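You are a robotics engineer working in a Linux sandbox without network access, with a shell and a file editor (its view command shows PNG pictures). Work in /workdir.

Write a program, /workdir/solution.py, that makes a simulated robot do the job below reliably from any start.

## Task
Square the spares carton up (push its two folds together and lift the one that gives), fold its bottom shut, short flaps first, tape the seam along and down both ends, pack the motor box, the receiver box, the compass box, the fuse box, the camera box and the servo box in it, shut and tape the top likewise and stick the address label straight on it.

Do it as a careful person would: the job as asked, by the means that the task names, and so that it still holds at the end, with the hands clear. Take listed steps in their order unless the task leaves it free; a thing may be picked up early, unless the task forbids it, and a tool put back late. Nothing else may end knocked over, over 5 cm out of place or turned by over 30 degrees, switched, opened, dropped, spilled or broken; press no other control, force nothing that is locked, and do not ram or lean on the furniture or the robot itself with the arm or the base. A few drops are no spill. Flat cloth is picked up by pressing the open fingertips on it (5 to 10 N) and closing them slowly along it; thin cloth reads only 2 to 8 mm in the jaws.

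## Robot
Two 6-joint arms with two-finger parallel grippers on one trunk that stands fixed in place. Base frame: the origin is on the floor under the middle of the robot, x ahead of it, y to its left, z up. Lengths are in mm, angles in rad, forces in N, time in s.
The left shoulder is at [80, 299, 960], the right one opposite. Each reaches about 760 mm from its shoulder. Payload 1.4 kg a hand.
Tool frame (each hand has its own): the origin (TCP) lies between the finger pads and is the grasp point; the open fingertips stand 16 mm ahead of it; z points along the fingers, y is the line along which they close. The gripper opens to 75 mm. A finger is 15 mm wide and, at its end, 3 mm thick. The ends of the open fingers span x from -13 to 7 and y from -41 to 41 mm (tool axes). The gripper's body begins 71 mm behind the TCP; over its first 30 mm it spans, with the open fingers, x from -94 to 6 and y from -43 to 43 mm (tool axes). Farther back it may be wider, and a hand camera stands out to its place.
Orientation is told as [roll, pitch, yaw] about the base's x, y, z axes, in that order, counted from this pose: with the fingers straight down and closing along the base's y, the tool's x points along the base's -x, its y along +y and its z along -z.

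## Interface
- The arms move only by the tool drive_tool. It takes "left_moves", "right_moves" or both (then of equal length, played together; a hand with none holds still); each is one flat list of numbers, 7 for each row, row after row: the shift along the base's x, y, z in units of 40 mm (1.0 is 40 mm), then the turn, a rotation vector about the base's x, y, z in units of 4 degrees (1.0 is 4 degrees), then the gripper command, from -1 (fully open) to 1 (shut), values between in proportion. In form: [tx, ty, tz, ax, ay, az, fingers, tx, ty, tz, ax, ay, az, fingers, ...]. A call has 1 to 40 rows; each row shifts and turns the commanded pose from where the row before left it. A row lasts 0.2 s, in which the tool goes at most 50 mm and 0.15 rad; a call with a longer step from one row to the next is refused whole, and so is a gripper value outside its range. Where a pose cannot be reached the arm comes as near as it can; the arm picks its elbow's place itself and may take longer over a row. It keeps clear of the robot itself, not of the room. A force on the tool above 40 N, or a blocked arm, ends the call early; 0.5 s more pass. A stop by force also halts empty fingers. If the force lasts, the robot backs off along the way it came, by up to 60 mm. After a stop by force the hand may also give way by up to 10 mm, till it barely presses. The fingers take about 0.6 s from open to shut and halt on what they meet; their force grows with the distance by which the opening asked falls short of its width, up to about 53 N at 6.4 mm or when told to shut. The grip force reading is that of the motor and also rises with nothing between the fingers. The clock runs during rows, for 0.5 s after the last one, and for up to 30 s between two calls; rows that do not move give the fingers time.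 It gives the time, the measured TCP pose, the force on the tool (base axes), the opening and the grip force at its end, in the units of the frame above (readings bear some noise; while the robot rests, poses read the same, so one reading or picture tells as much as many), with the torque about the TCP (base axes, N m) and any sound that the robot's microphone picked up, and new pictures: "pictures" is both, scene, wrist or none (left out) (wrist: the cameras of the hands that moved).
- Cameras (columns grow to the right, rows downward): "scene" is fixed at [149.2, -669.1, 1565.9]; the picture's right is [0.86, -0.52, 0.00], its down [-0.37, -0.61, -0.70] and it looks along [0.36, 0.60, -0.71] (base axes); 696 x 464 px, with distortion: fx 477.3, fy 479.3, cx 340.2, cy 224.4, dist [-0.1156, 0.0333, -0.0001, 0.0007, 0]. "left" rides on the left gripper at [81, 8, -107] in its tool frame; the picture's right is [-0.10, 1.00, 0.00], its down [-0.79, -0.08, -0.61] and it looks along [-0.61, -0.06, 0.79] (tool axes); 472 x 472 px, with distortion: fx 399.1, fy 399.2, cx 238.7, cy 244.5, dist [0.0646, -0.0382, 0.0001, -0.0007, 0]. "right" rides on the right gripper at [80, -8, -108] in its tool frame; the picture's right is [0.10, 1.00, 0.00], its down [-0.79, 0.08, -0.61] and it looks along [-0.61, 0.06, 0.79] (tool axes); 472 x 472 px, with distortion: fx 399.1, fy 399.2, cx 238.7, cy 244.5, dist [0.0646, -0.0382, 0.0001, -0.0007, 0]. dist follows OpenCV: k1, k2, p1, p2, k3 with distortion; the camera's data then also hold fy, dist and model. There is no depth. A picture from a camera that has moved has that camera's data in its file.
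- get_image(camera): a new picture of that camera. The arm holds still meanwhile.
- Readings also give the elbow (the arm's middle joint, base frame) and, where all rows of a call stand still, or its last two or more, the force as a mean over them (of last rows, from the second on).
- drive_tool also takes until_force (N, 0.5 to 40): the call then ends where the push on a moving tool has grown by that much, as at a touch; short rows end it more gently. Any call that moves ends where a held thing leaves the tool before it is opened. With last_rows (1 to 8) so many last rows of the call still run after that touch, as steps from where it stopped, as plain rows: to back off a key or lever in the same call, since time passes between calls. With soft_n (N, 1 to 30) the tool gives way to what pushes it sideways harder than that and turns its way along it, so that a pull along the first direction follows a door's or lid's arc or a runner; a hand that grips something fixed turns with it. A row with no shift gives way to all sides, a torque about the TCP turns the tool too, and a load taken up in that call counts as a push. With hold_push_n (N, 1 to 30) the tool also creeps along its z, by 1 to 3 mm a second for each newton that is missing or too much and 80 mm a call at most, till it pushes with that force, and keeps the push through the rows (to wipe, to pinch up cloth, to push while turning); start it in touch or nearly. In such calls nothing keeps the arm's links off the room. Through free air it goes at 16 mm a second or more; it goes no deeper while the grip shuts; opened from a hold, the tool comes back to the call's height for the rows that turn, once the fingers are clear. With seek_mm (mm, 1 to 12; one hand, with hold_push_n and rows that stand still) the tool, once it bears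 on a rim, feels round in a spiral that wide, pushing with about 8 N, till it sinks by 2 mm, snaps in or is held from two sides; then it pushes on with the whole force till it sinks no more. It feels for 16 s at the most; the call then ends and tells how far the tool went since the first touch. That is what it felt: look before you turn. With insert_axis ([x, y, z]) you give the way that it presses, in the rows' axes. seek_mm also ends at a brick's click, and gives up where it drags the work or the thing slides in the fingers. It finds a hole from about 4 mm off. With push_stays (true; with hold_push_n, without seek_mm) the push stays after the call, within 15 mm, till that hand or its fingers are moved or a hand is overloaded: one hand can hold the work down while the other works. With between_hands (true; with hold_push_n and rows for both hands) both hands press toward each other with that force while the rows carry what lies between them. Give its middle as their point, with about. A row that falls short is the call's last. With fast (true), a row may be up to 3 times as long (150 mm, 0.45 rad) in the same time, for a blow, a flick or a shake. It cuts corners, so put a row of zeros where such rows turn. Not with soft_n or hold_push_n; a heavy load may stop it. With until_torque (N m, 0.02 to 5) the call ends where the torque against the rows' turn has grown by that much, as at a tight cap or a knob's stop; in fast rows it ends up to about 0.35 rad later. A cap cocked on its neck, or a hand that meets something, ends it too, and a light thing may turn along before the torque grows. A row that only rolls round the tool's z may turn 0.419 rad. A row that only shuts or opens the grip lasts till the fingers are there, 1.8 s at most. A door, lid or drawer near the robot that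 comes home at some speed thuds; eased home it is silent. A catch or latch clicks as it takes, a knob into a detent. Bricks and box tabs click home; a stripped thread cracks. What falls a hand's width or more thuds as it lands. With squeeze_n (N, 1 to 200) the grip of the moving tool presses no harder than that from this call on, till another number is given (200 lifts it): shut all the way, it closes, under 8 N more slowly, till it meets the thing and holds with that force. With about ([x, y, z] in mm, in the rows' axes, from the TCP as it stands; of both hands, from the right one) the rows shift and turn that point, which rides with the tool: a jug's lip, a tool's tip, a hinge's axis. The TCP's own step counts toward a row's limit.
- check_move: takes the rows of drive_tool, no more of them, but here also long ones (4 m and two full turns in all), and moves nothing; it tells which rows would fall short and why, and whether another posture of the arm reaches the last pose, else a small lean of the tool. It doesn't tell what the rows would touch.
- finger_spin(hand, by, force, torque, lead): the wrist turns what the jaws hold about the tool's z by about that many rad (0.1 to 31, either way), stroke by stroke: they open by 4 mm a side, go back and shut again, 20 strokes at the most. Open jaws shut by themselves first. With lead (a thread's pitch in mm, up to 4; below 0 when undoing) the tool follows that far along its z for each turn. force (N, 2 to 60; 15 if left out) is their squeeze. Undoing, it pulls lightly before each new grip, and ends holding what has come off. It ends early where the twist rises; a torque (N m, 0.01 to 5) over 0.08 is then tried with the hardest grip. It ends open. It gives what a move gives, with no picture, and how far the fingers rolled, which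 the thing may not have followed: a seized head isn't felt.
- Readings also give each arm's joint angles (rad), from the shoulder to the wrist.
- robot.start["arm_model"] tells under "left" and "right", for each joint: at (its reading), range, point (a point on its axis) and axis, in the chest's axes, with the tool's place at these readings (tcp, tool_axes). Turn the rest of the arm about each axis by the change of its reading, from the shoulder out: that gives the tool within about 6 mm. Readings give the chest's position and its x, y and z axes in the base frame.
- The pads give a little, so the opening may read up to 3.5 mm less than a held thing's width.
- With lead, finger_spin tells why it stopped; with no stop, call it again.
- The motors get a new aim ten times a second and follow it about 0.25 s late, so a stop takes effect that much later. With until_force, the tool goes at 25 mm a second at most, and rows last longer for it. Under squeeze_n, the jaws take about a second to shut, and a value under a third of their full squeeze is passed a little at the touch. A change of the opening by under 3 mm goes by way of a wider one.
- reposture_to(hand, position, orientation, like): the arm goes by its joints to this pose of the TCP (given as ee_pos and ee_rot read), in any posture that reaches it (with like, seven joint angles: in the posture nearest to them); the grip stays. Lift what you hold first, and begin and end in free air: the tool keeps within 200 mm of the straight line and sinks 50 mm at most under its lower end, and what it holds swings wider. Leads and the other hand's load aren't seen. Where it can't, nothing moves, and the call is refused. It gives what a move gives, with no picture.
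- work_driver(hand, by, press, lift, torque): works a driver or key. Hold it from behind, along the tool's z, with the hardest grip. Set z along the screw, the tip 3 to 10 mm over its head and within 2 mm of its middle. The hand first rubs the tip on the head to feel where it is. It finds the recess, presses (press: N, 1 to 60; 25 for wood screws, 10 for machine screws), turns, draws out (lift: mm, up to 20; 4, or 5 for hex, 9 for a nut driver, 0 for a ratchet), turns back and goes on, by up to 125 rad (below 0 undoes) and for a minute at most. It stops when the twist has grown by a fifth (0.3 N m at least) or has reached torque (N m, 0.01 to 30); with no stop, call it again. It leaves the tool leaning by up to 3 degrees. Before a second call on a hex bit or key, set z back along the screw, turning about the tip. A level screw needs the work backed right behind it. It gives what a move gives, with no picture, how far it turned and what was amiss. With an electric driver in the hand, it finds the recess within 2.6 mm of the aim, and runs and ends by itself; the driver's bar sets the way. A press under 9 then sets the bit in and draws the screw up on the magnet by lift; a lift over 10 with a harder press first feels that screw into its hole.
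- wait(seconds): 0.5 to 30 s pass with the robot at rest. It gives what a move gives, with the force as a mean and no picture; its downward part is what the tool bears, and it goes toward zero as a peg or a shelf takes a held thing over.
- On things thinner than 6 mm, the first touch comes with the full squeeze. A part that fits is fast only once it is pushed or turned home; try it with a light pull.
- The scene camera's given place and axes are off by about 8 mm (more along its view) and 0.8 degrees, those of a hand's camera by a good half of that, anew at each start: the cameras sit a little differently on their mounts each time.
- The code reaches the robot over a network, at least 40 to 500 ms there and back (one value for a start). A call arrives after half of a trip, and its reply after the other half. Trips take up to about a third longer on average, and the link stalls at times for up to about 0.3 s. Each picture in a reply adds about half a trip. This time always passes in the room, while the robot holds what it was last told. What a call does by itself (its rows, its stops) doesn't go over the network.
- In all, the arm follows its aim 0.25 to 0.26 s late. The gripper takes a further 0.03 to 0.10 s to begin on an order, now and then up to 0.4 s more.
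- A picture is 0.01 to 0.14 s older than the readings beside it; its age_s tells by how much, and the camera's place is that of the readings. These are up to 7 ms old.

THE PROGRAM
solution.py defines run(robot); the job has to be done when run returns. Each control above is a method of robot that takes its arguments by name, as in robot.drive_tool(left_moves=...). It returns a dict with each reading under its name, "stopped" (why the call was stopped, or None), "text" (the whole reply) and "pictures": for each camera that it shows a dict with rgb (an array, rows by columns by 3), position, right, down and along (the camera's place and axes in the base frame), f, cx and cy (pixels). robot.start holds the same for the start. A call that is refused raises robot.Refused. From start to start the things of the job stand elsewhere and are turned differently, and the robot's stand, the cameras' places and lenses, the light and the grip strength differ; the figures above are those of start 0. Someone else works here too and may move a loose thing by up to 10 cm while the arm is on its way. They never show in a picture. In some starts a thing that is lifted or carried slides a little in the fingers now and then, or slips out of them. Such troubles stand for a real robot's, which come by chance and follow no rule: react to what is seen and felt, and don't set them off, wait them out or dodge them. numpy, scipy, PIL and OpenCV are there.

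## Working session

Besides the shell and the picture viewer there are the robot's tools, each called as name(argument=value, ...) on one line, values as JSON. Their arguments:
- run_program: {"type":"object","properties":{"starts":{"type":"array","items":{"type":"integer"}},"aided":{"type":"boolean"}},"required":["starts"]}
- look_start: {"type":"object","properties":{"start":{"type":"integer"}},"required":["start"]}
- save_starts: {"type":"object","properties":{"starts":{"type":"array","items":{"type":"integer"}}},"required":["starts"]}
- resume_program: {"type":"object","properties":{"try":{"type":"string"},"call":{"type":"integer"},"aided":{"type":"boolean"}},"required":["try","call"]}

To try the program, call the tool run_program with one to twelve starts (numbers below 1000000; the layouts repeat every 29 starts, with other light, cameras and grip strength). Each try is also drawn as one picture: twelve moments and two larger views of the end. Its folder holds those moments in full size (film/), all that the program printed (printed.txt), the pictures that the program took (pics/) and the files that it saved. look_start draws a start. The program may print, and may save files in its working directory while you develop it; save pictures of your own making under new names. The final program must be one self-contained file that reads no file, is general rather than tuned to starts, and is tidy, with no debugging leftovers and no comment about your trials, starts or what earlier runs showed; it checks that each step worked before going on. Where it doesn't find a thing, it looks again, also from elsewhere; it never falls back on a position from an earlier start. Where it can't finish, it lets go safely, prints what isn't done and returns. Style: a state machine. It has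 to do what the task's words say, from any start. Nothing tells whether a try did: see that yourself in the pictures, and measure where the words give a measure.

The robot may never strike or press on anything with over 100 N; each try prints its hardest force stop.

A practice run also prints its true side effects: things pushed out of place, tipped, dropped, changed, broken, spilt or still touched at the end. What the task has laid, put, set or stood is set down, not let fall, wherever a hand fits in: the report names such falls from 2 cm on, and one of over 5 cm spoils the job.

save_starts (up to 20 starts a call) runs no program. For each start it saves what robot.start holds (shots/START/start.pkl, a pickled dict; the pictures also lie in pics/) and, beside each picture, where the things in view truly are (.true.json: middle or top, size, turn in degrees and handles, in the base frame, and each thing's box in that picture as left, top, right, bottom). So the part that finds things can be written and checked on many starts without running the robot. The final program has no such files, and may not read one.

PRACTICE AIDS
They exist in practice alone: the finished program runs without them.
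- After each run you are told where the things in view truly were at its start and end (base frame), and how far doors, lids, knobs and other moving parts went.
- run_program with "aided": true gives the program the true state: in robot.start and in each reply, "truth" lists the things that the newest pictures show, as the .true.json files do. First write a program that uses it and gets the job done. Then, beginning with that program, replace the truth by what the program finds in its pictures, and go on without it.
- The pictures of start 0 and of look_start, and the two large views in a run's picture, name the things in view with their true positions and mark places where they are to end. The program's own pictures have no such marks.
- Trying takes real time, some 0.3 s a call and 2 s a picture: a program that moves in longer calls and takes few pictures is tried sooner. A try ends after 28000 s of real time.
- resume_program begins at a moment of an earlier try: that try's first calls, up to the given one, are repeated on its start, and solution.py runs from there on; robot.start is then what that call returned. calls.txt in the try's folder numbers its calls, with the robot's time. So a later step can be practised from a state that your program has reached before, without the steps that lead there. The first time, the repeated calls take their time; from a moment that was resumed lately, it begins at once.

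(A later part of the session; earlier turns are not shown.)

```bash
cd /workdir && cat src/a_core.py
```

```text
"""Erects, packs, tapes and labels the spares carton with two soft arms. Lengths in mm, forces in N."""
from collections import Counter
from contextlib import suppress
from dataclasses import dataclass, field, replace
from functools import cached_property
from itertools import product

import cv2
import numpy as np
from numpy import cos, sin, radians as rad
from numpy.linalg import norm
from scipy.ndimage import map_coordinates
from scipy.optimize import least_squares
from scipy.spatial.transform import Rotation

# ---------------------------------------------------------------- geometry

X, Y, Z = np.eye(3)
SIDE = {'left': 1.0, 'right': -1.0}
OTHER = {'left': 'right', 'right': 'left'}
TABLE = 740.0


class Trouble(Exception):
    """A step did not work out."""


def vec(*values):
    return np.array(values, float)


def unit(v):
    return np.asarray(v, float) / norm(v)


def turn(rotvec):
    return Rotation.from_rotvec(rotvec).as_matrix()


def turn_of(matrix):
    return Rotation.from_matrix(matrix).as_rotvec()


def heading(degrees):
    return vec(cos(rad(degrees)), sin(rad(degrees)), 0)


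def bearing(v):
    return np.degrees(np.arctan2(v[1], v[0]))


def wrap(degrees, period=360):
    return (degrees + period / 2) % period - period / 2


def swing(start, toward, degrees):
    """The direction `start` turned by so many degrees toward the perpendicular direction `toward`."""
    return start * cos(rad(degrees)) + toward * sin(rad(degrees))


def frame(z, x):
    z = unit(z)
    x = unit(x - z * (x @ z))
    return np.column_stack([x, np.cross(z, x), z])


def pointing(course, dip, roll=0.0):
    """Tool axes with the fingers along a bearing and dipped below level; without roll the camera hangs underneath."""
    z, x = (swing(heading(course), -Z, dip + more) for more in (0, 90))
    return frame(z, swing(x, np.cross(z, x), roll))


def about(axis, angles):
    """Rotation matrices about a coordinate axis, for an array of angles."""
    i, j = (axis + 1) % 3, (axis + 2) % 3
    out = np.zeros(np.shape(angles) + (3, 3))
    out[..., axis, axis] = 1
    out[..., i, i] = out[..., j, j] = cos(angles)
    out[..., j, i] = sin(angles)
    out[..., i, j] = -sin(angles)
    return out


CUBE = np.array(list(product((-1.0, 1.0), repeat=3)))
LATTICE = np.array(list(product(np.linspace(-1, 1, 7), repeat=3)))
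GLOBE = np.array([swing(heading(a), Z, e) for a in range(9, 360, 18) for e in (-89, -45, -1, 1, 45, 89)])


@dataclass
class Block:
    """A cuboid: its middle, its axes as columns, its half sizes, its colour and the radii by which it is rounded."""
    middle: np.ndarray
    axes: np.ndarray
    half: np.ndarray
    tint: str = ''
    radii: tuple = ()

    def distance(self, points):
        over = abs((points - self.middle) @ self.axes) - self.half
        return norm(np.maximum(over, 0), axis=-1) + np.minimum(over.max(-1), 0)

    def corners(self):
        local = np.sign(GLOBE) * (self.half - self.radii) + GLOBE * self.radii if self.radii else CUBE * self.half
        return self.middle + local @ self.axes.T

    def hides(self, eye, points):
        start, rays = (eye - self.middle) @ self.axes, (points - eye) @ self.axes + 1e-9
        near, far = np.sort([(-self.half - start) / rays, (self.half - start) / rays], axis=0)
        return np.maximum(near.max(-1), 0) < np.minimum(far.min(-1), 1 - 2 / norm(rays, axis=-1))


def block(middle, size, tint='', radii=()):
    return Block(vec(*middle), np.eye(3), vec(*size) / 2, tint, radii)


# ---------------------------------------------------------------- the arms

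JOINT_LOW = vec(-2.55, -1.536, 0.44, -1.536, -1.536, -2.059)
JOINT_HIGH = vec(2.55, 2.059, 3.054, 1.536, 1.536, 2.059)
STIFFNESS = vec(80, 80, 80, 10, 10, 10) * 1000
FRICTION = rad([0.2, 0.33, 0.42, 0.2, 0.3, 0.25])
STRIDE = vec(450, 450, 400, 260, 200, 150)
FLANGE = np.array([[0, 0, 1], [0, 1, 0], [-1, 0, 0.]])
FINGERS_DOWN = np.diag([-1.0, 1.0, -1.0])
TIP = vec(-3, 0, 16)
TRUNK = [block((0, 0, 832), (344, 910, 104)), *(block((60, 300 * sign, 920), (140, 130, 70)) for sign in (1, -1))]
FINGER_BALLS = [(x, y, z, r) for z, y, r, xs in [(12, 1, 4, (-9, 3)), (-4, 2, 6, (-16, -7, 1)), (-22, 4, 8, (-25, -13, -1)),
                                                 (-42, 7, 11, (-38, -21, -4)), (-63, 13, 14, (-80, -55, -31, -7))] for x in xs]


class Chain:
    """The links of an arm, given the errors of its six joint readings, of its foot's place and of its foot's tilt."""

    def __init__(self, side, errors=np.zeros(11)):
        self.side, self.offsets = side, errors[..., :6]
        self.foot = vec(60, 300 * SIDE[side], 960) + errors[..., 6:9]
        self.stand = about(0, errors[..., 9]) @ about(1, errors[..., 10])

    def links(self, q):
        """Places and axes of the shoulder, elbow, both wrist joints and the tool, for one or many postures."""
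        q = np.moveaxis(q + self.offsets, -1, 0)
        base = self.stand @ about(2, q[0])
        upper = base @ about(1, q[1])
        fore = upper @ about(1, q[2] - np.pi / 2)
        wrist = fore @ about(1, q[3])
        hand = wrist @ about(2, q[4]) @ about(0, q[5])
        axes = [upper, fore, wrist, hand, hand @ FLANGE]
        places = [self.foot + base @ vec(20, 0, 0)]
        for matrix, step in zip(axes, [(0, 0, 264), (245, 0, 60), (74, 0, 0), (166.35, 0, -44)]):
            places.append(places[-1] + matrix @ vec(*step))
        return places, axes

    def tool(self, q):
        places, axes = self.links(q)
        return places[-1], axes[-1]

    def posture(self, place, axes):
        """The joint readings for one or many tool poses, and the margin to the arm's limits (below zero: out of reach)."""
        w = np.moveaxis((place - 166.35 * axes[..., 2] - 44 * axes[..., 0] - self.foot) @ self.stand, -1, 0)
        yaw = np.arctan2(w[1], w[0])
        m = np.moveaxis(about(2, -yaw) @ self.stand.T @ axes @ FLANGE.T, (-2, -1), (0, 1))
        pitch = (np.arctan2(-m[2, 0], m[0, 0]) + 2) % (2 * np.pi) - 2
        r, z = np.hypot(w[0], w[1]) - 20 - 74 * cos(pitch), w[2] + 74 * sin(pitch)
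        upper, fore, reach = 264.0, np.hypot(245, 60), np.hypot(r, z)
        bend = np.arccos(np.clip((reach ** 2 - upper ** 2 - fore ** 2) / (2 * upper * fore), -1, 1))
        shoulder = np.arctan2(r, z) - np.arctan2(fore * sin(bend), upper + fore * cos(bend))
        elbow = bend + np.arctan2(60, 245)
        q = np.stack([yaw, shoulder, elbow, pitch - shoulder - elbow + np.pi / 2,
                      np.arcsin(np.clip(m[1, 0], -1, 1)), np.arctan2(-m[1, 2], m[1, 1])], -1) - self.offsets
        return q, np.minimum(joint_margin(q), (upper + fore - reach - 4) / 100)

    def torques(self, q, point, force):
        """What the joints must give, in one or many postures, for a force that is exerted at a point of the tool frame."""
        places, axes = self.links(q)
        spot, level = places[-1] + axes[-1] @ point, axes[0][..., 1]
        joints = zip([self.foot, *places[:4], places[3]], [Z, level, level, level, axes[2][..., 2], axes[3][..., 0]])
        return np.stack([np.cross(shaft, spot - pivot) @ force for pivot, shaft in joints], -1)

    def balls(self, q, opening, extra=()):
        """Balls (middles, radii) that cover the arm, and what it holds, in each of the postures q."""
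        hand = [(x, s * (opening / 2 + y), z, r) for x, y, z, r in FINGER_BALLS for s in (1, -1)]
        hand += [(x, y, -85, 16) for x in (-78, -44, -10) for y in (-28, 28)]
        hand += [(-44, 0, z, 31) for z in (-110, -145, -180)]
        hand += [(x, 8 * SIDE[self.side], -112, r) for x, r in [(5, 7), (25, 7), (45, 7), (65, 7), (86, 18)]]
        groups = [[(0, 0, z, r) for z, r in [(60, 50), (120, 34), (160, 34), (200, 34), (264, 52)]],
                  [(x, 0, 60, r) for x, r in [(35, 42), (95, 30), (140, 30), (185, 30), (245, 44)]],
                  [(40, 0, 45, 30), (74, 0, 65, 36)], [], hand + list(extra)]
        groups = [np.reshape(group, (-1, 4)) for group in groups]
        middles = [place[:, None] + group[:, :3] @ matrix.swapaxes(1, 2)
                   for place, matrix, group in zip(*self.links(np.atleast_2d(q)), groups)]
        return np.concatenate(middles, 1), np.concatenate(groups)[:, 3]


def joint_margin(q):
    return np.minimum(q - JOINT_LOW, JOINT_HIGH - q).min(-1)


@dataclass
class Aim:
    """Where a tool is to be, how far it is open, the force that it is to exert at a point of its frame, and how fast it may come."""
    place: np.ndarray
    axes: np.ndarray
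    opening: float = 0.0
    force: np.ndarray = field(default_factory=lambda: np.zeros(3))
    point: np.ndarray = field(default_factory=lambda: TIP)
    speed: float = np.inf

    @staticmethod
    def at(spot, axes, opening=0.0, force=(0, 0, 0), point=TIP):
        return Aim(spot - axes @ point, axes, opening, vec(*force), point)

    @staticmethod
    def touching(spot, normal, axes, press=0.0, opening=0.0):
        """The fingertips' foremost corner on a surface with the given outward normal."""
        x, y, _ = normal @ axes
        return Aim.at(spot, axes, opening, -press * normal, TIP - vec(8 * np.clip(3 * x, -1, 1), 2 * y + opening / 2 * np.clip(10 * y, -1, 1), 0))

    @property
    def spot(self):
        return self.place + self.axes @ self.point

    def shifted(self, by):
        return replace(self, place=self.place + by, force=np.zeros(3))

    def backed(self, distance):
        return self.shifted(-distance * self.axes[:, 2])

    def opened(self, opening):
        return replace(self, opening=opening)

    def pushing(self, force):
        return replace(self, force=force)

    def gently(self):
        return replace(self, speed=25)

    def toward(self, goal, share):
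        axes = turn(turn_of(goal.axes @ self.axes.T) * share) @ self.axes
        start = self.place + self.axes @ goal.point
        return Aim.at(start + (goal.spot - start) * share, axes, goal.opening,
                      self.force + (goal.force - self.force) * share, goal.point)


@dataclass
class Load:
    """What a hand holds: its weight, its centre of mass and balls that cover it, in the tool frame."""
    weight: float = 0.0
    middle: np.ndarray = field(default_factory=lambda: np.zeros(3))
    balls: tuple = ()


class Arm:
    """One arm: its readings, what it was last told, and its chain of links as drawn and as it truly is."""

    def __init__(self, side, reply):
        self.side = side
        self.chain = self.nominal = Chain(side)
        self.load = Load()
        self.trim = np.zeros(6)
        self.was_stopped = False
        self.read(reply)
        self.adopt_reading()

    def read(self, reply):
        a, s = reply[self.side + '_joint angles'], -SIDE[self.side]
        self.joints = vec(s * a[0], a[1], a[3], a[4], -s * (a[5] - np.pi / 2), s * a[6])
        self.read_pose = (vec(*reply[self.side + '_ee_pos']),
                          Rotation.from_euler('xyz', reply[self.side + '_ee_rot']).as_matrix() @ FINGERS_DOWN)
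        self.force = vec(*reply[self.side + '_ft_force'])
        self.width = reply[self.side + '_width']
        self.squeeze = reply[self.side + '_grip_force']

    def adopt_reading(self):
        self.told, self.wanted, self.drag = self.read_pose, self.joints, np.zeros(6)
        self.aim = self.now()

    def now(self):
        return self.aim_of(self.joints, 0.0 if self.squeeze > 3 else self.width)

    def aim_of(self, q, opening):
        return Aim(*self.chain.tool(q), opening)

    def posture(self, aim):
        return self.chain.posture(aim.place, aim.axes)[0]

    def motors(self, aim):
        """The joint command with which the soft arm rests at the aim, and its margin to the limits."""
        q, margin = self.chain.posture(aim.place, aim.axes)
        loads = [(aim.point, aim.force), (self.load.middle, self.load.weight * Z)]
        command = q + sum(self.chain.torques(q, point, force) / STIFFNESS for point, force in loads if force.any())
        return command, np.minimum(margin, joint_margin(command))

    def step(self, aim):
        """The shift and turn that take the arm on to the aim, with a lead against its joints' friction."""
        q = self.motors(aim)[0]
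        self.drag = np.clip(self.drag + q - self.wanted, -FRICTION, FRICTION)
        place, axes = self.nominal.tool(np.clip(q + self.drag + self.trim, JOINT_LOW + 0.005, JOINT_HIGH - 0.005))
        step = np.r_[place - self.told[0], turn_of(axes @ self.told[1].T)]
        self.told, self.wanted, self.aim = (place, axes), q, aim
        return step

    def reached(self):
        """Where the aim's spot has truly got to."""
        return replace(self.now(), point=self.aim.point).spot

    def margin(self, aim):
        """How far the command for an aim stays from the joints' limits and from the trunk; below zero it cannot be given."""
        q, margin = self.motors(aim)
        middles, radii = self.nominal.balls(q, aim.opening)
        room = np.min([(b.distance(middles) - radii)[:, 5:].min(1) for b in TRUNK], 0)
        return np.minimum(margin, room.reshape(np.shape(margin)) / 100)

    def eased(self, aim, most=45, margin=0.04):
        """The aim, pitched about its spot by as little as brings it within reach."""
        axis, tried = np.cross(Z, heading(np.degrees(self.posture(aim)[0]))), []
        for degrees in sorted(range(-most, most + 1), key=abs):
            pitched = Aim.at(aim.spot, turn(axis * rad(degrees)) @ aim.axes, aim.opening, aim.force, aim.point)
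            tried.append((self.margin(pitched), pitched))
            if tried[-1][0] >= margin:
                break
        return max(tried, key=lambda pair: pair[0])[1]


class Mover:
    """Drives both arms along straight lines or along planned ways round the things on the table."""

    def __init__(self, robot):
        self.robot = robot
        self.arms = {side: Arm(side, robot.start) for side in SIDE}
        self.left, self.right = self.arms['left'], self.arms['right']
        self.random = np.random.default_rng(0)
        self.heard = ''

    def obstacles(self):
        return TRUNK

    def send(self, **arguments):
        reply = self.robot.drive_tool(**arguments)
        for arm in self.arms.values():
            arm.read(reply)
        self.heard += reply['text']
        return reply

    def play(self, rows, **options):
        """Sends rows of aims (one dict by side for each row), forty to a call."""
        moves = {side + '_moves': [] for side in rows[0]}
        for row in rows:
            steps = {side: self.arms[side].step(aim) for side, aim in row.items()}
            parts = 1 + int(max(max(norm(step[:3]) / 49, norm(step[3:]) / 0.148) for step in steps.values()))
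            for side, step in steps.items():
                moves[side + '_moves'] += np.r_[step[:3] / 40 / parts, step[3:] / rad(4) / parts, 1 - row[side].opening / 37.5].tolist() * parts
        for first in range(0, max(map(len, moves.values())), 40 * 7):
            reply = self.send(**{key: numbers[first:first + 40 * 7] for key, numbers in moves.items()}, **options)
            if reply['stopped'] or 'out of reach' in reply['text']:
                for side in rows[0]:
                    self.arms[side].adopt_reading()
                    self.arms[side].was_stopped = True
                raise Trouble('a move ended early: ' + str(reply['stopped'] or 'out of reach'))

    def rows_for(self, side, start, goal, speed):
        """How many rows a hand needs from one aim to the next, as a real number."""
        arm = self.arms[side]
        places, axes = arm.nominal.tool([arm.motors(start.toward(goal, share))[0] for share in np.linspace(0, 1, 5)])
        shift = norm(np.diff(places, axis=0), axis=1).max()
        angle = norm(turn_of(axes[1:] @ axes[:-1].swapaxes(1, 2)), axis=1).max()
        return 4 * max(shift / (min(speed, goal.speed) * 0.2), angle / min(0.135, 0.04 + speed / 1800))

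    def move(self, speed=120, rest=0, squeeze=None, **ways):
        """Moves hands straight from aim to aim; two ways of equal length keep in step at every aim."""
        ways = {side: [self.arms[side].aim, *(way if isinstance(way, list) else [way])] for side, way in ways.items()}
        costs = {side: np.array([self.rows_for(side, a, b, speed) + 1e-3 for a, b in zip(way, way[1:])])
                 for side, way in ways.items()}
        if len({len(way) for way in ways.values()}) == 1:
            costs = dict.fromkeys(ways, np.max(list(costs.values()), 0))
        count = int(max(cost.sum() for cost in costs.values())) + 1
        rows = [{} for _ in range(count)]
        for side, way in ways.items():
            marks = np.r_[0, np.cumsum(costs[side])]
            for row, t in zip(rows, np.interp(np.arange(1, count + 1) / count, marks / marks[-1], range(len(way)))):
                i = min(int(t), len(way) - 2)
                row[side] = way[i].toward(way[i + 1], t - i)
        self.play(rows + rows[-1:] * rest, **({'squeeze_n': squeeze} if squeeze else {}))

    def fingers(self, side, opening, rest=2, squeeze=None):
        self.move(rest=rest, squeeze=squeeze, **{side: self.arms[side].aim.opened(opening)})

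    def gaps(self, side, q, opening, blocks, laden=True):
        """For each posture and each ball of an arm, its distance from the table, the blocks and the other arm; and the radii."""
        arm, other = self.arms[side], self.arms[OTHER[side]]
        middles, radii = arm.chain.balls(q, opening, arm.load.balls if laden else ())
        gap = middles[..., 2] - TABLE
        for b in blocks:
            gap = np.minimum(gap, b.distance(middles))
        (theirs,), sizes = other.chain.balls(other.posture(other.aim), other.aim.opening, other.load.balls)
        squares = (middles ** 2).sum(-1)[..., None] - 2 * middles @ theirs.T + (theirs ** 2).sum(-1)
        return (np.minimum(gap, (np.sqrt(abs(squares)) - sizes - 12).min(-1)) - radii)[:, 1:], radii[1:]

    def slack(self, side, aims, blocks):
        """For each aim, the room that the arm keeps from its limits and from the blocks; thin parts need less of it."""
        arm = self.arms[side]
        q, margin = arm.chain.posture(np.array([aim.place for aim in aims]), np.array([aim.axes for aim in aims]))
        room, within = 150 * margin, margin > 0
        gaps, radii = self.gaps(side, q[within], aims[0].opening, blocks, laden=False)
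        room[within] = np.minimum(room[within], (gaps * (0.7 + 8 / radii)).min(1))
        return room

    def roomy(self, side, aim, blocks=(), most=30):
        """The aim, turned about its spot by as little as keeps the arm well within its limits and clear of the blocks."""
        arm, best = self.arms[side], np.zeros(3)
        for scale in most * 0.4 ** np.arange(3):
            turns = best + scale * LATTICE
            turns = turns[norm(turns, axis=1) <= most]
            many = Aim.at(aim.spot, turn(rad(turns)) @ aim.axes, aim.opening, aim.force, aim.point)
            middles, radii = arm.chain.balls(arm.posture(many), aim.opening)
            gaps = np.min([middles[..., 2] - TABLE, *(b.distance(middles) for b in blocks)], 0) - radii
            room = np.minimum(150 * arm.margin(many), gaps[:, radii > 10].min(1))
            best = turns[np.argmax(np.minimum(room, 14) + 2 * np.minimum(room, 6) - norm(turns, axis=1) / 3)]
        return Aim.at(aim.spot, turn(rad(best)) @ aim.axes, aim.opening, aim.force, aim.point)

    def plan(self, side, goal, room=28):
        """A way in joint space to the goal that keeps clear of everything known: two random trees, then short cuts."""
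        arm, blocks = self.arms[side], self.obstacles()
        low, high = np.maximum(JOINT_LOW + 0.1, vec(-1.4, -0.7, 0.7, -9, -9, -9)), np.minimum(JOINT_HIGH - 0.1, vec(1.4, 1.3, 9, 9, 9, 9))
        ends = np.array([arm.posture(arm.aim), arm.posture(goal)])
        scale = np.maximum(STRIDE, 250 * (arm.load.weight > 2))
        at_ends = self.gaps(side, ends, goal.opening, blocks)[0]

        def free(a, b):
            q = np.linspace(a, b, int(norm((b - a) * scale) / 14) + 2)
            from_ends = norm((q[:, None] - ends) * scale, axis=-1)
            needed = np.minimum(room, (at_ends - 42 / room + room / 230 * from_ends[..., None]).min(1))
            return all((self.gaps(side, q[k::3], goal.opening, blocks)[0] >= needed[k::3]).all() for k in range(min(3, len(q))))

        way = list(ends) if free(*ends) else None
        trees = [[[ends[0]]], [[ends[1]]]]
        for attempt in range(500 if way is None else 0):
            centre = ends[0] + (ends[1] - ends[0]) * self.random.choice([0, 1, self.random.random()])
            spread = self.random.uniform(15, 90 + attempt)
            q = np.clip(centre + spread * (self.random.normal(size=6) - vec(0, 0.6, 0.4, 0, 0, 0)) / scale, low, high)
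            reached = []
            for tree in trees:
                branch = min(tree, key=lambda path: norm((path[-1] - q) * scale))
                if free(branch[-1], q):
                    tree.append(branch + [q])
                    reached.append(branch)
            if len(reached) == 2:
                way = reached[0] + [q] + reached[1][::-1]
                break
        if way is None and room > 7:
            return self.plan(side, goal, room // 2)
        if way is None:
            raise Trouble(f'no free way for the {side} arm')
        for _ in range(40):
            if len(way) > 2:
                i, j = sorted(self.random.choice(len(way) - 1, 2, replace=False))
                a, b = (way[k] + (way[k + 1] - way[k]) * self.random.choice([end, self.random.random()]) for k, end in [(i, 0), (j, 1)])
                if free(a, b):
                    way = way[:i + 1] + [a, b] + way[j + 1:]
                    way = way[:1] + [q for before, q in zip(way, way[1:]) if norm(q - before) > 1e-9]
        steps = [q for a, b in zip(way, way[1:]) for q in np.linspace(a, b, int(norm((b - a) * scale) / 45) + 2)[1:]]
        return [arm.aim_of(q, goal.opening) for q in steps[:-1]] + [goal]

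    def travel(self, **goals):
        """Takes the hands through free air to their goals, one after the other."""
        for side, goal in goals.items():
            if self.arms[side].margin(goal) < 0:
                raise Trouble(f'a place is out of reach of the {side} arm')
            self.move(speed=220, **{side: self.plan(side, goal)})
            self.learn_droop(side, 0.4)

    def learn_droop(self, side, share):
        """Learns from what a hand in free air lacks of its aim; after a stop, that tells where its command was left."""
        arm = self.arms[side]
        lag = arm.posture(arm.aim) - arm.joints
        if arm.was_stopped:
            arm.told, arm.was_stopped = arm.nominal.tool(arm.wanted + arm.drag + arm.trim - lag), False
            self.move(**{side: arm.aim})
        else:
            arm.trim = np.clip(arm.trim + share * lag, -0.03, 0.03)

    def home_in(self, side):
        """Makes up for what a hand in free air still lacks of its aim."""
        arm = self.arms[side]
        for _ in range(2):
            if norm(arm.reached() - arm.aim.spot) > 1.5:
                self.learn_droop(side, 0.9)
                self.move(rest=1, **{side: arm.aim})
```

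```bash
cd /workdir && cat src/b_things.py
```

```text
from a_core import *  # build: skip


# ---------------------------------------------------------------- the things

WALLS = ('front', 'right', 'back', 'left')
FLAPS = [(wall, end) for end in (-1, 1) for wall in WALLS]
FLAP, CARD = 80.0, 3.0
BOXES = {'motor': ((46, 46, 38), 'orange'), 'receiver': ((58, 38, 24), 'purple'), 'compass': ((50, 50, 28), 'yellow'),
         'fuse': ((56, 36, 26), 'red'), 'camera': ((56, 44, 36), 'blue'), 'servo': ((60, 48, 28), 'green')}
SHAPES = {name: [block((0, 0, size[2] / 2), size, tint)] for name, (size, tint) in BOXES.items()}
SHAPES['gun'] = [block((-229, 33, 1), (130, 22, 32.5), 'red', (6, 6, 6)), block((-104, 59, 25.5), (74, 74, 1), 'red', (37, 37, 0)),
                 block((-104, 59, 0.5), (106, 106, 50), 'tape', (53, 53, 0)), block((-22, 16, 0), (70, 58, 54))]
SHAPES['label'] = [block((0, 0, 0), (114, 76, 0.2), 'white')]
SHAPES['feeder'] = [block((30, 0, -38), (110, 118, 74), 'dark'), *SHAPES['label']]
SHEET_UP = swing(Z, X, 29)
SHAPES['sheet'] = [Block(150 * SHEET_UP + 40 * np.cross(Y, SHEET_UP), frame(SHEET_UP, X), vec(48, 220, 160))]
SHEET_PROBES = {tint: np.array([left * Y + up * SHEET_UP for left, up in spots]) for tint, spots in {
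    'ink': [(143, 222), (43, 230), (-55, 230), (-153, 230), (146, 138), (48, 140), (-50, 132), (125, 45), (80, 45), (-70, 62), (-125, 62)],
    'paper': [(97, 228), (-8, 228), (-102, 228), (60, 187), (-120, 140), (-170, 140), (175, 50), (25, 50), (-20, 50), (-175, 50), (60, 95)]}.items()}
SHAPES['unknown'] = [block((500, 0, 30), (1000, 1800, 100)), block((770, 0, 160), (400, 660, 400))]
BALLS = {name: [(*corner * (vec(*size) / 2 - 9) + size[2] / 2 * Z, 12) for corner in CUBE] for name, (size, _) in BOXES.items()}
BALLS['gun'] = [*((x, y, z, r) for x, y, r in [(0, 0, 14), (-11, 16, 12), (-45, 20, 18)] for z in (-14, 14)),
                *((*vec(-104, 59, 0) + 28 * heading(a), 32) for a in range(0, 360, 60)), *((x, 33, 0, 19) for x in range(-170, -290, -22))]
BALLS['label'] = [(x, y, 0, 22) for x in (-10, 38) for y in (-20, 20)]


@dataclass
class Thing:
    """Something rigid: its name, the place of its origin and its axes as columns."""
    name: str
    place: np.ndarray
    axes: np.ndarray

    @cached_property
    def blocks(self):
        return [replace(b, middle=self.at(*b.middle), axes=self.axes @ b.axes) for b in SHAPES[self.name]]

    def at(self, *local):
        return self.place + self.axes @ vec(*local)

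    def varied(self, change):
        """The thing, shifted along its own axes and turned about them (in degrees)."""
        return replace(self, place=self.at(*change[:3]), axes=self.axes @ turn(rad(change[3:6])))

    @property
    def middle(self):
        return self.at(-141, 50, 0) if self.name == 'gun' else self.blocks[0].middle if self.name in BOXES else self.place

    def likes(self):
        """The thing in each of the ways to name its sides that cannot be told apart."""
        period = 360 if self.name not in BOXES else 90 if np.ptp(BOXES[self.name][0][:2]) == 0 else 180
        return [self.slid(self.middle, degrees) for degrees in range(0, 360, period)]

    def balls(self):
        balls = np.array(BALLS[self.name])
        return self.place + balls[:, :3] @ self.axes.T, balls[:, 3]

    def slid(self, middle, degrees):
        """The thing with its middle at another place of the same height, turned about the vertical."""
        spin = turn(Z * rad(degrees))
        return replace(self, place=vec(*middle[:2], self.middle[2]) + spin @ (self.place - self.middle), axes=spin @ self.axes)


@dataclass
class Carton(Thing):
    """Its origin is its middle; its axes run along the front wall, from bottom to top and from front to back."""
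    shear: float = 90.0
    flaps: np.ndarray = field(default_factory=lambda: np.zeros(8))

    @property
    def seam(self):
        return bearing(-self.axes[:, 0])

    @property
    def lying(self):
        return self.axes[2, 2] > 0.5

    @property
    def brace(self):
        """From the middle of the left wall to where a push from both ends squares the carton rather than flattens it."""
        return np.clip(2 * (self.shear - 90), -16, 16) * swing(self.axes[:, 0], self.axes[:, 2], self.shear)

    def lid(self):
        """Of the standing carton: the middle of its upper end, and the ways along its seam and across it."""
        return self.place + 50.5 * Z, heading(self.seam), heading(self.seam - 90)

    def folded(self, long=None, short=None):
        flaps = self.flaps.copy()
        for first, angle in [(4, long), (5, short)]:
            flaps[first::2] = flaps[first::2] if angle is None else angle
        return replace(self, flaps=flaps)

    def wall(self, name):
        """Middle of a wall's inner face, its outward normal, its half length and its half height."""
        u, _, w = self.axes.T
        side, normal = swing(u, w, self.shear), swing(u, w, self.shear - 90)
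        shift, out = {'front': (-80 * side, -w), 'back': (80 * side, w), 'left': (-110 * u, -normal), 'right': (110 * u, normal)}[name]
        return (self.place + shift, out, *((110, 50.5) if name in ('front', 'back') else (80, 47)))

    @cached_property
    def blocks(self):
        """The four walls, the four bottom flaps and the four top flaps."""
        up, found = self.axes[:, 1], {}
        for name in WALLS:
            middle, out, length, height = self.wall(name)
            middle, along = middle + out * CARD / 2, np.cross(up, out)
            found[name] = Block(middle, np.array([along, up, out]).T, vec(length, height, CARD / 2), 'card')
            for end in (-1, 1):
                reach, face = (swing(up * end, -out, self.flaps[FLAPS.index((name, end))] + more) for more in (0, 90))
                found[name, end] = Block(middle + up * end * height + reach * FLAP / 2, np.array([along, reach, face]).T,
                                         vec(length - 3, FLAP / 2, CARD / 2), 'card')
        return [found[key] for key in (*WALLS, *FLAPS)]

    def varied(self, change):
        """As any thing, and sheared and with its flaps turned; lying, it keeps its front wall at the same height."""
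        shear, moved = self.shear + change[6], super().varied(change)
        rise = 80 * (sin(rad(shear)) - sin(rad(self.shear))) * self.axes[2, 2] * Z
        return replace(moved, place=moved.place + rise, shear=shear, flaps=self.flaps + change[7:])


def standing(place, seam, lower, shear=90.0):
    """The carton upright, its seam along a bearing, on its open (0) or shut (90) lower flaps, with the upper ones open."""
    height = TABLE + (131 if lower == 0 else 54)
    axes = np.column_stack([-heading(seam), Z, heading(seam + 90)])
    return Carton('carton', vec(*place[:2], height), axes, shear, np.repeat([float(lower), 0.0], 4))


@dataclass
class Grip:
    """How a hand holds a thing: the tool's place and axes in the thing's frame, and the width between the jaws."""
    place: np.ndarray
    axes: np.ndarray
    width: float

    @staticmethod
    def of(thing, aim, width):
        return Grip((aim.place - thing.place) @ thing.axes, thing.axes.T @ aim.axes, width)

    def on(self, thing, opening=0.0, force=(0, 0, 0)):
        """The hand's aim for a pose of the thing; its spot is the thing's origin."""
        return Aim.at(thing.place, thing.axes @ self.axes, opening, force, -self.place @ self.axes)

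    def squared(self):
        """The grip once the jaws have turned the thing square to them."""
        spin = turn(-Z * rad(wrap(bearing(self.axes[:, 1]), 90)))
        return replace(self, place=spin @ self.place, axes=spin @ self.axes)

    def thing(self, name, aim):
        axes = aim.axes @ self.axes.T
        return Thing(name, aim.place - axes @ self.place, axes)

    def load(self, name):
        weight, middle = (4.6, vec(-122, 42, 0)) if name == 'gun' else (0.6 * (name in BOXES), 15 * Z)
        balls = [(*(vec(*ball[:3]) - self.place) @ self.axes, ball[3]) for ball in BALLS[name]]
        return Load(weight, (middle - self.place) @ self.axes, balls)
```

```bash
cd /workdir && cat src/c_sight.py
```

```text
from b_things import *  # build: skip


# ---------------------------------------------------------------- seeing

MOUNTS = {'left': (vec(79.8, 8.1, -107.9), turn([-0.4971, -0.5479, 1.6013])),
          'right': (vec(79.8, -8.1, -107.9), turn([-0.5337, -0.4848, 1.4151]))}
SAG = np.r_[np.zeros(8), -1.6, 0, rad(-0.78)]
CHAIN_DOUBT = np.r_[rad([0.6, 0.4, 0.4, 2.7, 2, 2.5]), 8, 3, 1, rad([0.25, 0.35])]
MOUNT_DOUBT = vec(3, 3, 5.5, 0.006, 0.006, 0.006)
DOUBTS = {'scene': vec(10, 10, 15, 0.016, 0.016, 0.016), **dict.fromkeys(SIDE, np.r_[MOUNT_DOUBT, CHAIN_DOUBT])}
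PLAY = {'scene': vec(1, 1, 2, 0.001, 0.001, 0.001), **dict.fromkeys(SIDE, vec(1, 1, 1, 0.004, 0.004, 0.004))}
HUES = {'red': (2, 15, 0.55), 'orange': (22, 13, 0.65), 'tape': (30, 14, 0.6), 'card': (34, 20, 0.33), 'yellow': (49, 15, 0.65),
        'green': (138, 25, 0.42), 'blue': (215, 22, 0.52), 'purple': (268, 25, 0.42)}
SEEN_TIP = vec(3.5, 2.8, 16.8)


def true_chain(side, errors):
    return Chain(side, SAG + errors[..., 6:])


def sample(image, pixels):
    return map_coordinates(image, [pixels[..., 1], pixels[..., 0]], order=1, mode='nearest')


class View:
    """One picture, freed of distortion and colour cast, with the camera's pose as the robot reads it."""

    def __init__(self, camera, picture, arms):
        self.camera = camera
        self.focal, self.centre = vec(picture['f'], picture.get('fy', picture['f'])), vec(picture['cx'], picture['cy'])
        lens = np.array([[self.focal[0], 0, self.centre[0]], [0, self.focal[1], self.centre[1]], [0, 0, 1]])
        self.size = picture['rgb'].shape[1::-1]
        maps = cv2.initUndistortRectifyMap(lens, vec(*picture.get('dist', [0] * 5)), None, lens, self.size, cv2.CV_32FC1)
        rgb = cv2.remap(np.float32(picture['rgb']), *maps, cv2.INTER_LINEAR, borderMode=cv2.BORDER_REPLICATE)
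        rgb = cv2.GaussianBlur(rgb, (0, 0), 0.7) + 1
        grey = rgb[(rgb.min(-1) > 0.82 * rgb.max(-1)) & (abs(rgb.max(-1) - 160) < 85)]
        grey = grey if len(grey) > 3000 else np.full((1, 3), 150.0)
        self.rgb = np.float32(rgb / np.median(grey / grey.mean(1, keepdims=True), 0) / np.median(grey))
        self.hue, self.saturation, self.value = cv2.split(cv2.cvtColor(self.rgb, cv2.COLOR_RGB2HSV))
        self.given = vec(*picture['position']), turn(turn_of(np.column_stack([picture[k] for k in ('right', 'down', 'along')])))
        self.arms = {side: (arm.joints, arm.width) for side, arm in arms.items()}
        if camera in SIDE:
            axes = self.given[1] @ MOUNTS[camera][1].T
            self.joints = Chain(camera).posture(self.given[0] - axes @ MOUNTS[camera][0], axes)[0]
        self.place, self.axes = self.given
        self.open = np.ones(self.value.shape, np.float32)
        self.tints = {}

    def eye(self, errors):
        """The camera's true pose, given the errors of its mount and, for a hand's camera, of the joints."""
        place, axes = self.given
        if self.camera in SIDE:
            place, axes = true_chain(self.camera, errors).tool(self.joints)
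            place, axes = place + axes @ MOUNTS[self.camera][0], axes @ MOUNTS[self.camera][1]
        return place + axes @ errors[:3], axes @ turn(errors[3:6])

    def settle(self, errors):
        """Takes the camera's true pose and marks where the robot's own arms are in the way."""
        self.place, self.axes = self.eye(errors[self.camera])
        self.open[:] = 0
        self.open[7:-7, 7:-7] = 1
        for side, (joints, width) in self.arms.items():
            if side == self.camera:
                place, axes = true_chain(side, errors[side]).tool(self.joints)
                finger = np.array([(x, width / 2 + y, z) for z, xs, ys in [(18, (-12, 6), (-2, 5)), (-42, (-50, 8), (-2, 27)),
                                                                           (-71, (-94, 8), (-3, 28))] for x in xs for y in ys])
                for solid in (finger, finger * vec(1, -1, 1), block((-42, 0, -80), (104, 130, 26)).corners()):
                    cv2.fillConvexPoly(self.open, cv2.convexHull(np.int32(self.pixels(place + solid @ axes.T))), 0)
                continue
            middles, radii = true_chain(side, errors[side]).balls(joints, width)
            for pixel, depth, radius in zip(self.pixels(middles[0]), self.depths(middles[0]), radii):
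                if depth > radius:
                    cv2.circle(self.open, np.int32(pixel), int((radius + 14) * self.focal[0] / depth), 0, -1)

    def depths(self, points):
        return (points - self.place) @ self.axes[:, 2]

    def pixels(self, points):
        local = (points - self.place) @ self.axes
        return local[..., :2] / np.maximum(local[..., 2:], 10) * self.focal + self.centre

    def tint(self, name):
        """How much each pixel has a colour, from 0 to 1."""
        if name not in self.tints:
            if name in HUES:
                hue, width, full = HUES[name]
                share = np.clip(1.25 * self.saturation / full - 0.25, 0, 1) * np.clip((width - abs(wrap(self.hue - hue))) / 6, 0, 1)
            elif name in SHEET_PROBES:
                share = np.clip(0.5 + (0.82 - self.rgb[..., 2] / self.rgb[..., 0]) * (4 if name == 'ink' else -4), 0, 1)
            else:
                share = (0.85 - self.value) / 0.4 if name == 'dark' else (self.value - 0.6) / 0.9
                share = np.clip(share, 0, 1) * np.clip(((0.45 if name == 'dark' else 0.3) - self.saturation) / 0.2, 0, 1)
            self.tints[name] = np.float32(share)
        return self.tints[name]

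    def evidence(self, name):
        """1 where a colour shows, a little under 0 where it does not and 0 where nothing can be seen."""
        return cv2.GaussianBlur(np.clip(2.4 * self.tint(name) - 0.8, -0.2, 1) * self.open, (0, 0), 1.5)

    def outline(self, blocks):
        """Points that should show on the outlines of the blocks: two corners and a share for each, its normal and its block."""
        corners = [b.corners() for b in blocks]
        firsts, stacked = np.cumsum([0] + [len(c) for c in corners]), np.concatenate(corners)
        pixels, ahead = self.pixels(stacked), self.depths(stacked) > 10
        covered, rows = {}, [np.zeros((0, 4))]
        for index, b in enumerate(blocks):
            own = slice(firsts[index], firsts[index + 1])
            if b.tint and ahead[own].any():
                hull = firsts[index] + cv2.convexHull(np.float32(pixels[own]), returnPoints=False)[:, 0]
                cover = covered.setdefault(b.tint, np.zeros_like(self.open))
                cv2.fillConvexPoly(cover, np.int32(pixels[hull] * 8), 1, shift=3)
                following = np.roll(hull, -1)
                lengths = norm(pixels[following] - pixels[hull], axis=1) * (ahead[hull] & ahead[following])
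                marks = np.r_[0, np.cumsum(np.minimum(lengths, 400))]
                edge, share = np.divmod(np.interp(np.arange(2, marks[-1], 7), marks, range(len(marks))), 1)
                edge = edge.astype(int)
                keep = (np.minimum(share, 1 - share) * lengths[edge] > 2) | bool(b.radii)
                rows.append(np.c_[hull[edge], following[edge], share, np.full(len(edge), index)][keep])
        rows = np.concatenate(rows)
        a, b, owner = rows[:, [0, 1, 3]].astype(int).T
        points = stacked[a] + rows[:, 2:3] * (stacked[b] - stacked[a])
        normals = (pixels[b] - pixels[a])[:, ::-1] * (1, -1)
        normals /= norm(normals, axis=1, keepdims=True) + 1e-9
        spots = self.pixels(points)
        shows = (sample(self.open, spots + 3 * normals) > 0.9) & (sample(self.open, spots - 3 * normals) > 0.9)
        for index, other in enumerate(blocks):
            own, others = shows & (owner == index), shows & (owner != index)
            shows[others] = ~other.hides(self.place, points[others])
            for step in (2.5, 6) if own.any() else ():
                shows[own] &= sample(covered[other.tint], spots[own] + step * normals[own]) < 0.3
        return a[shows], b[shows], rows[shows, 2:3], points[shows], normals[shows], owner[shows]

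    def edges(self, tint, spots, normals, reach):
        """How far along its normal from each spot the colour ends (nan where it does not)."""
        steps = np.arange(-reach - 3, reach + 4)
        line = spots[:, None] + steps[:, None] * normals[:, None]
        share = sample(self.tint(tint), line)
        drop = (share[:, :-6] + share[:, 1:-5] + share[:, 2:-4] - share[:, 4:-2] - share[:, 5:-1] - share[:, 6:]) / 3
        drop *= sample(self.open, line[:, 6:])
        best = (drop * (1 - 0.4 * abs(steps[3:-3]) / reach)).argmax(1)
        fine = steps[best + 3, None] + np.arange(-2, 2.1, 0.5)
        colours = np.stack([sample(self.rgb[..., k], spots[:, None] + fine[..., None] * normals[:, None]) for k in range(3)], -1)
        slope = (np.diff(colours, axis=1) ** 2).sum(-1) + 1e-9
        return np.where(drop[np.arange(len(best)), best] > 0.3, (slope * (fine[:, 1:] - 0.25)).sum(1) / slope.sum(1), np.nan)


@dataclass
class Finding:
    """A thing as the pictures show it, the number of outline points that should show and the share of them that does."""
    thing: Thing
    count: int
    support: float
    doubt: np.ndarray


class Sight:
    """Fits the things' shapes to pictures, and with them the errors of the cameras' mounts and of the joints."""

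    def __init__(self):
        self.errors = {camera: np.zeros(len(doubt)) for camera, doubt in DOUBTS.items()}
        self.tips = {}
        self.random = np.random.default_rng(0)

    def find_tips(self, side, views):
        """The open fingertips are the highest points of what stays dark in all pictures of a hand."""
        light = np.uint8(230 * np.mean([np.minimum(view.value + view.saturation, 1.1) for view in views], 0))
        tips = []
        for left in (85, 295):
            _, dark = cv2.threshold(light[155:275, left:left + 100], 0, 1, cv2.THRESH_BINARY_INV | cv2.THRESH_OTSU)
            _, labels, sizes, _ = cv2.connectedComponentsWithStats(cv2.morphologyEx(dark, cv2.MORPH_OPEN, None))
            rows, columns = np.nonzero(labels == 1 + sizes[1:, cv2.CC_STAT_AREA].argmax())
            tips.append((left + columns[rows < rows.min() + 4].mean(), 155 + rows.min()))
        self.tips[side] = (tips - views[0].centre) / views[0].focal
        self.errors[side][:3] = least_squares(lambda shift: self.tip_misses(side, np.r_[shift, 0, 0, 0]), np.zeros(3)).x

    def tip_misses(self, side, errors):
        place, axes = MOUNTS[side]
        local = (((SEEN_TIP + 37.5 * Y) * [(1, -1, 1), (1, 1, 1)] - place) @ axes - errors[:3]) @ turn(errors[3:6])
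        return 400 * (local[:, :2] / local[:, 2:] - self.tips[side]).ravel()

    def probes(self, thing):
        """Points within the coloured parts of a thing, by colour."""
        if thing.name == 'sheet':
            return {tint: thing.place + points @ thing.axes.T for tint, points in SHEET_PROBES.items()}
        points = {}
        for b in thing.blocks:
            if b.tint:
                corners = b.corners()[::7 if b.radii else 1]
                points.setdefault(b.tint, []).extend([*(b.middle + share * (corners - b.middle) for share in (0.92, 0.55))])
        return {tint: self.random.permutation(np.concatenate(found))[:90] for tint, found in points.items()}

    def best_of(self, score, tried, jitter, rounds=7):
        """Improves on the best of the tried guesses by ever smaller random changes."""
        for k in range(rounds):
            best = tried[np.argsort(-score(tried))[:60 // (k + 1)]]
            tried = np.r_[best, best[self.random.integers(len(best), size=500)] + self.random.normal(size=(500, len(jitter))) * jitter * 0.65 ** k]
        return tried[score(tried).argmax()]

    def seek(self, thing, views, span, degrees, shun=()):
        """The thing, slid by up to span (x, y) and turned by up to so many degrees to where its colours show best."""
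        probes = {tint: points - thing.middle for tint, points in self.probes(thing).items()}
        maps = [(view, tint, view.evidence(tint)) for view in views for tint in probes]
        limits = vec(*span, degrees)

        def score(guesses):
            places = thing.middle + guesses * (1, 1, 0)
            points = {tint: places[:, None] + p @ about(2, rad(guesses[:, 2])).swapaxes(1, 2) for tint, p in probes.items()}
            total = sum(cv2.remap(seen, np.float32(view.pixels(points[tint])), None, cv2.INTER_LINEAR).mean(1) for view, tint, seen in maps)
            return total - 99 * sum(b.distance(places) < 25 for b in shun) - 99 * (abs(guesses) > 1.3 * limits).any(1)

        count = int(np.clip(np.prod(span) / 20, 600, 6000))
        best = self.best_of(score, self.random.uniform(-1, 1, (count, 3)) * limits, np.minimum(limits / 3, (20, 20, 25)))
        return thing.slid(thing.middle + best, best[2])

    def showing(self, thing, view):
        """How well a thing's colours show at its place in a picture, up to 1."""
        return np.mean([sample(view.evidence(tint), view.pixels(points)).mean() for tint, points in self.probes(thing).items()])

    def align(self, side, views, things):
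        """A first guess at an arm's joint errors: those with which known things fall on their colours in its pictures."""
        maps = [(view, view.evidence(tint), points) for thing in things for tint, points in self.probes(thing).items() for view in views]
        mount = MOUNTS[side][0] + MOUNTS[side][1] @ self.errors[side][:3]

        def score(guesses):
            total = -0.03 * ((guesses / CHAIN_DOUBT) ** 2).sum(1)
            poses = {view: Chain(side, SAG + guesses).tool(view.joints) for view in views}
            for view, seen, points in maps:
                places, axes = poses[view]
                local = (points - (places + axes @ mount)[:, None]) @ (axes @ MOUNTS[side][1])
                pixels = local[..., :2] / np.maximum(local[..., 2:], 10) * view.focal + view.centre
                total += cv2.remap(seen, np.float32(pixels), None, cv2.INTER_LINEAR).sum(1) / 30
            return total

        self.errors[side][6:] = self.best_of(score, self.random.normal(size=(2000, 11)) * CHAIN_DOUBT, CHAIN_DOUBT / 2)

    def fit(self, views, wanted, others=(), reaches=(12, 8, 5, 3, 3), calibrate=False):
        """Fits outlines to edges. `wanted` pairs each thing with the doubt in each of its ways to vary."""
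        sizes = [len(doubt) for _, doubt in wanted] + [6] * len(views) + [len(d) for d in DOUBTS.values()]
        slots = dict(zip([*range(len(wanted)), *views, *DOUBTS], np.split(np.arange(sum(sizes)), np.cumsum(sizes))))
        state = np.zeros(sum(sizes))
        for camera, doubt in DOUBTS.items():
            state[slots[camera]] = self.errors[camera] / doubt

        def varied(k, step=0.0):
            return wanted[k][0].varied((state[slots[k]] + step) * wanted[k][1])

        def corners(thing):
            return np.concatenate([b.corners() for b in thing.blocks])

        for reach in reaches:
            things = [varied(k) for k in range(len(wanted))]
            blocks = [b for thing in things for b in thing.blocks]
            owners = np.repeat(range(len(things)), [len(thing.blocks) for thing in things])
            slopes = [np.array([(corners(varied(k, step)) - base) / 0.01 if doubt else 0 * base
                                for step, doubt in zip(0.01 * np.eye(sizes[k]), wanted[k][1])])
                      for k, base in enumerate(map(corners, things))]
            firsts = np.cumsum([0] + [slope.shape[1] for slope in slopes])
            rows, misses, whose = [], [], []
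            for view in views:
                errors = self.errors[view.camera].copy()
                errors[:6] += state[slots[view]] * PLAY[view.camera]
                view.settle({**self.errors, view.camera: errors})
                outline = view.outline(blocks + [replace(b, tint='') for thing in others for b in thing.blocks])
                a, b, share, points, normals, owner = outline
                spots, miss = view.pixels(points), np.zeros(len(points))
                for index in set(owner):
                    miss[owner == index] = view.edges(blocks[index].tint, spots[owner == index], normals[owner == index], reach)
                pull = np.c_[normals * view.focal, -(normals * (spots - view.centre)).sum(1)] @ view.axes.T / view.depths(points)[:, None]
                row = np.zeros((len(points), len(state)))
                for k, slope in enumerate(slopes):
                    own = owners[owner] == k
                    moved = slope[:, a[own] - firsts[k]] * (1 - share[own]) + slope[:, b[own] - firsts[k]] * share[own]
                    row[np.ix_(own, slots[k])] = (moved * pull[own]).sum(-1).T
                slope = np.zeros((len(points), len(errors)))
                for k, step in enumerate(1e-4 * np.eye(len(errors) if calibrate else 6, len(errors))):
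                    place, axes = view.eye(errors + step)
                    slope[:, k] = -(pull * (place - view.place + np.cross(turn_of(axes @ view.axes.T), points - view.place))).sum(1) / 1e-4
                row[:, slots[view]] = slope[:, :6] * PLAY[view.camera]
                row[:, slots[view.camera]] = slope * DOUBTS[view.camera] * calibrate
                rows.append(row), misses.append(miss), whose.append(owners[owner])
            for side in SIDE if calibrate else ():
                miss, row = self.tip_misses(side, self.errors[side]), np.zeros((4, len(state)))
                row[:, slots[side]] = np.array([self.tip_misses(side, self.errors[side] + step) - miss for step in np.diag(DOUBTS[side])]).T
                rows.append(row), misses.append(-miss), whose.append(np.full(4, -1))
            rows, misses, whose = map(np.concatenate, (rows, misses, whose))
            row, miss, edge, step = rows[~np.isnan(misses)], misses[~np.isnan(misses)], whose[~np.isnan(misses)] >= 0, 0 * state
            for scale in np.geomspace(reach, max(reach / 5, 0.8), 5):
                weights = np.where(edge, 1 / (1 + ((miss - row @ step) / scale) ** 2) / max(scale, 2) ** 2, 1)
                normal = row.T @ (row * weights[:, None]) + np.eye(len(state))
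                step = np.linalg.solve(normal, row.T @ (weights * miss) - state)
            state += step
            for camera in DOUBTS if calibrate else ():
                self.errors[camera] = state[slots[camera]] * DOUBTS[camera]
        good, doubts = abs(misses - rows @ step) < 2, np.sqrt(np.diag(np.linalg.inv(normal)))
        return [Finding(varied(k), (whose == k).sum(), good[whose == k].sum() / max((whose == k).sum(), 1), doubts[slots[k]] * doubt)
                for k, (_, doubt) in enumerate(wanted)]


def slit_contrast(carton, views):
    """How dark the slits between the flaps are where they should show on the flat carton."""
    points = np.array([[carton.at(-30 + across, end * along, 6) for across in range(-4, 5)] for end in (1, -1) for along in range(62, 122, 6)])
    contrasts = [0.0]
    for view in views:
        value = sample(view.value, view.pixels(points))
        contrasts.extend((1 - value.min(1) / value.max(1))[sample(view.open, view.pixels(points)).min(1) > 0.9])
    return np.median(contrasts)
```

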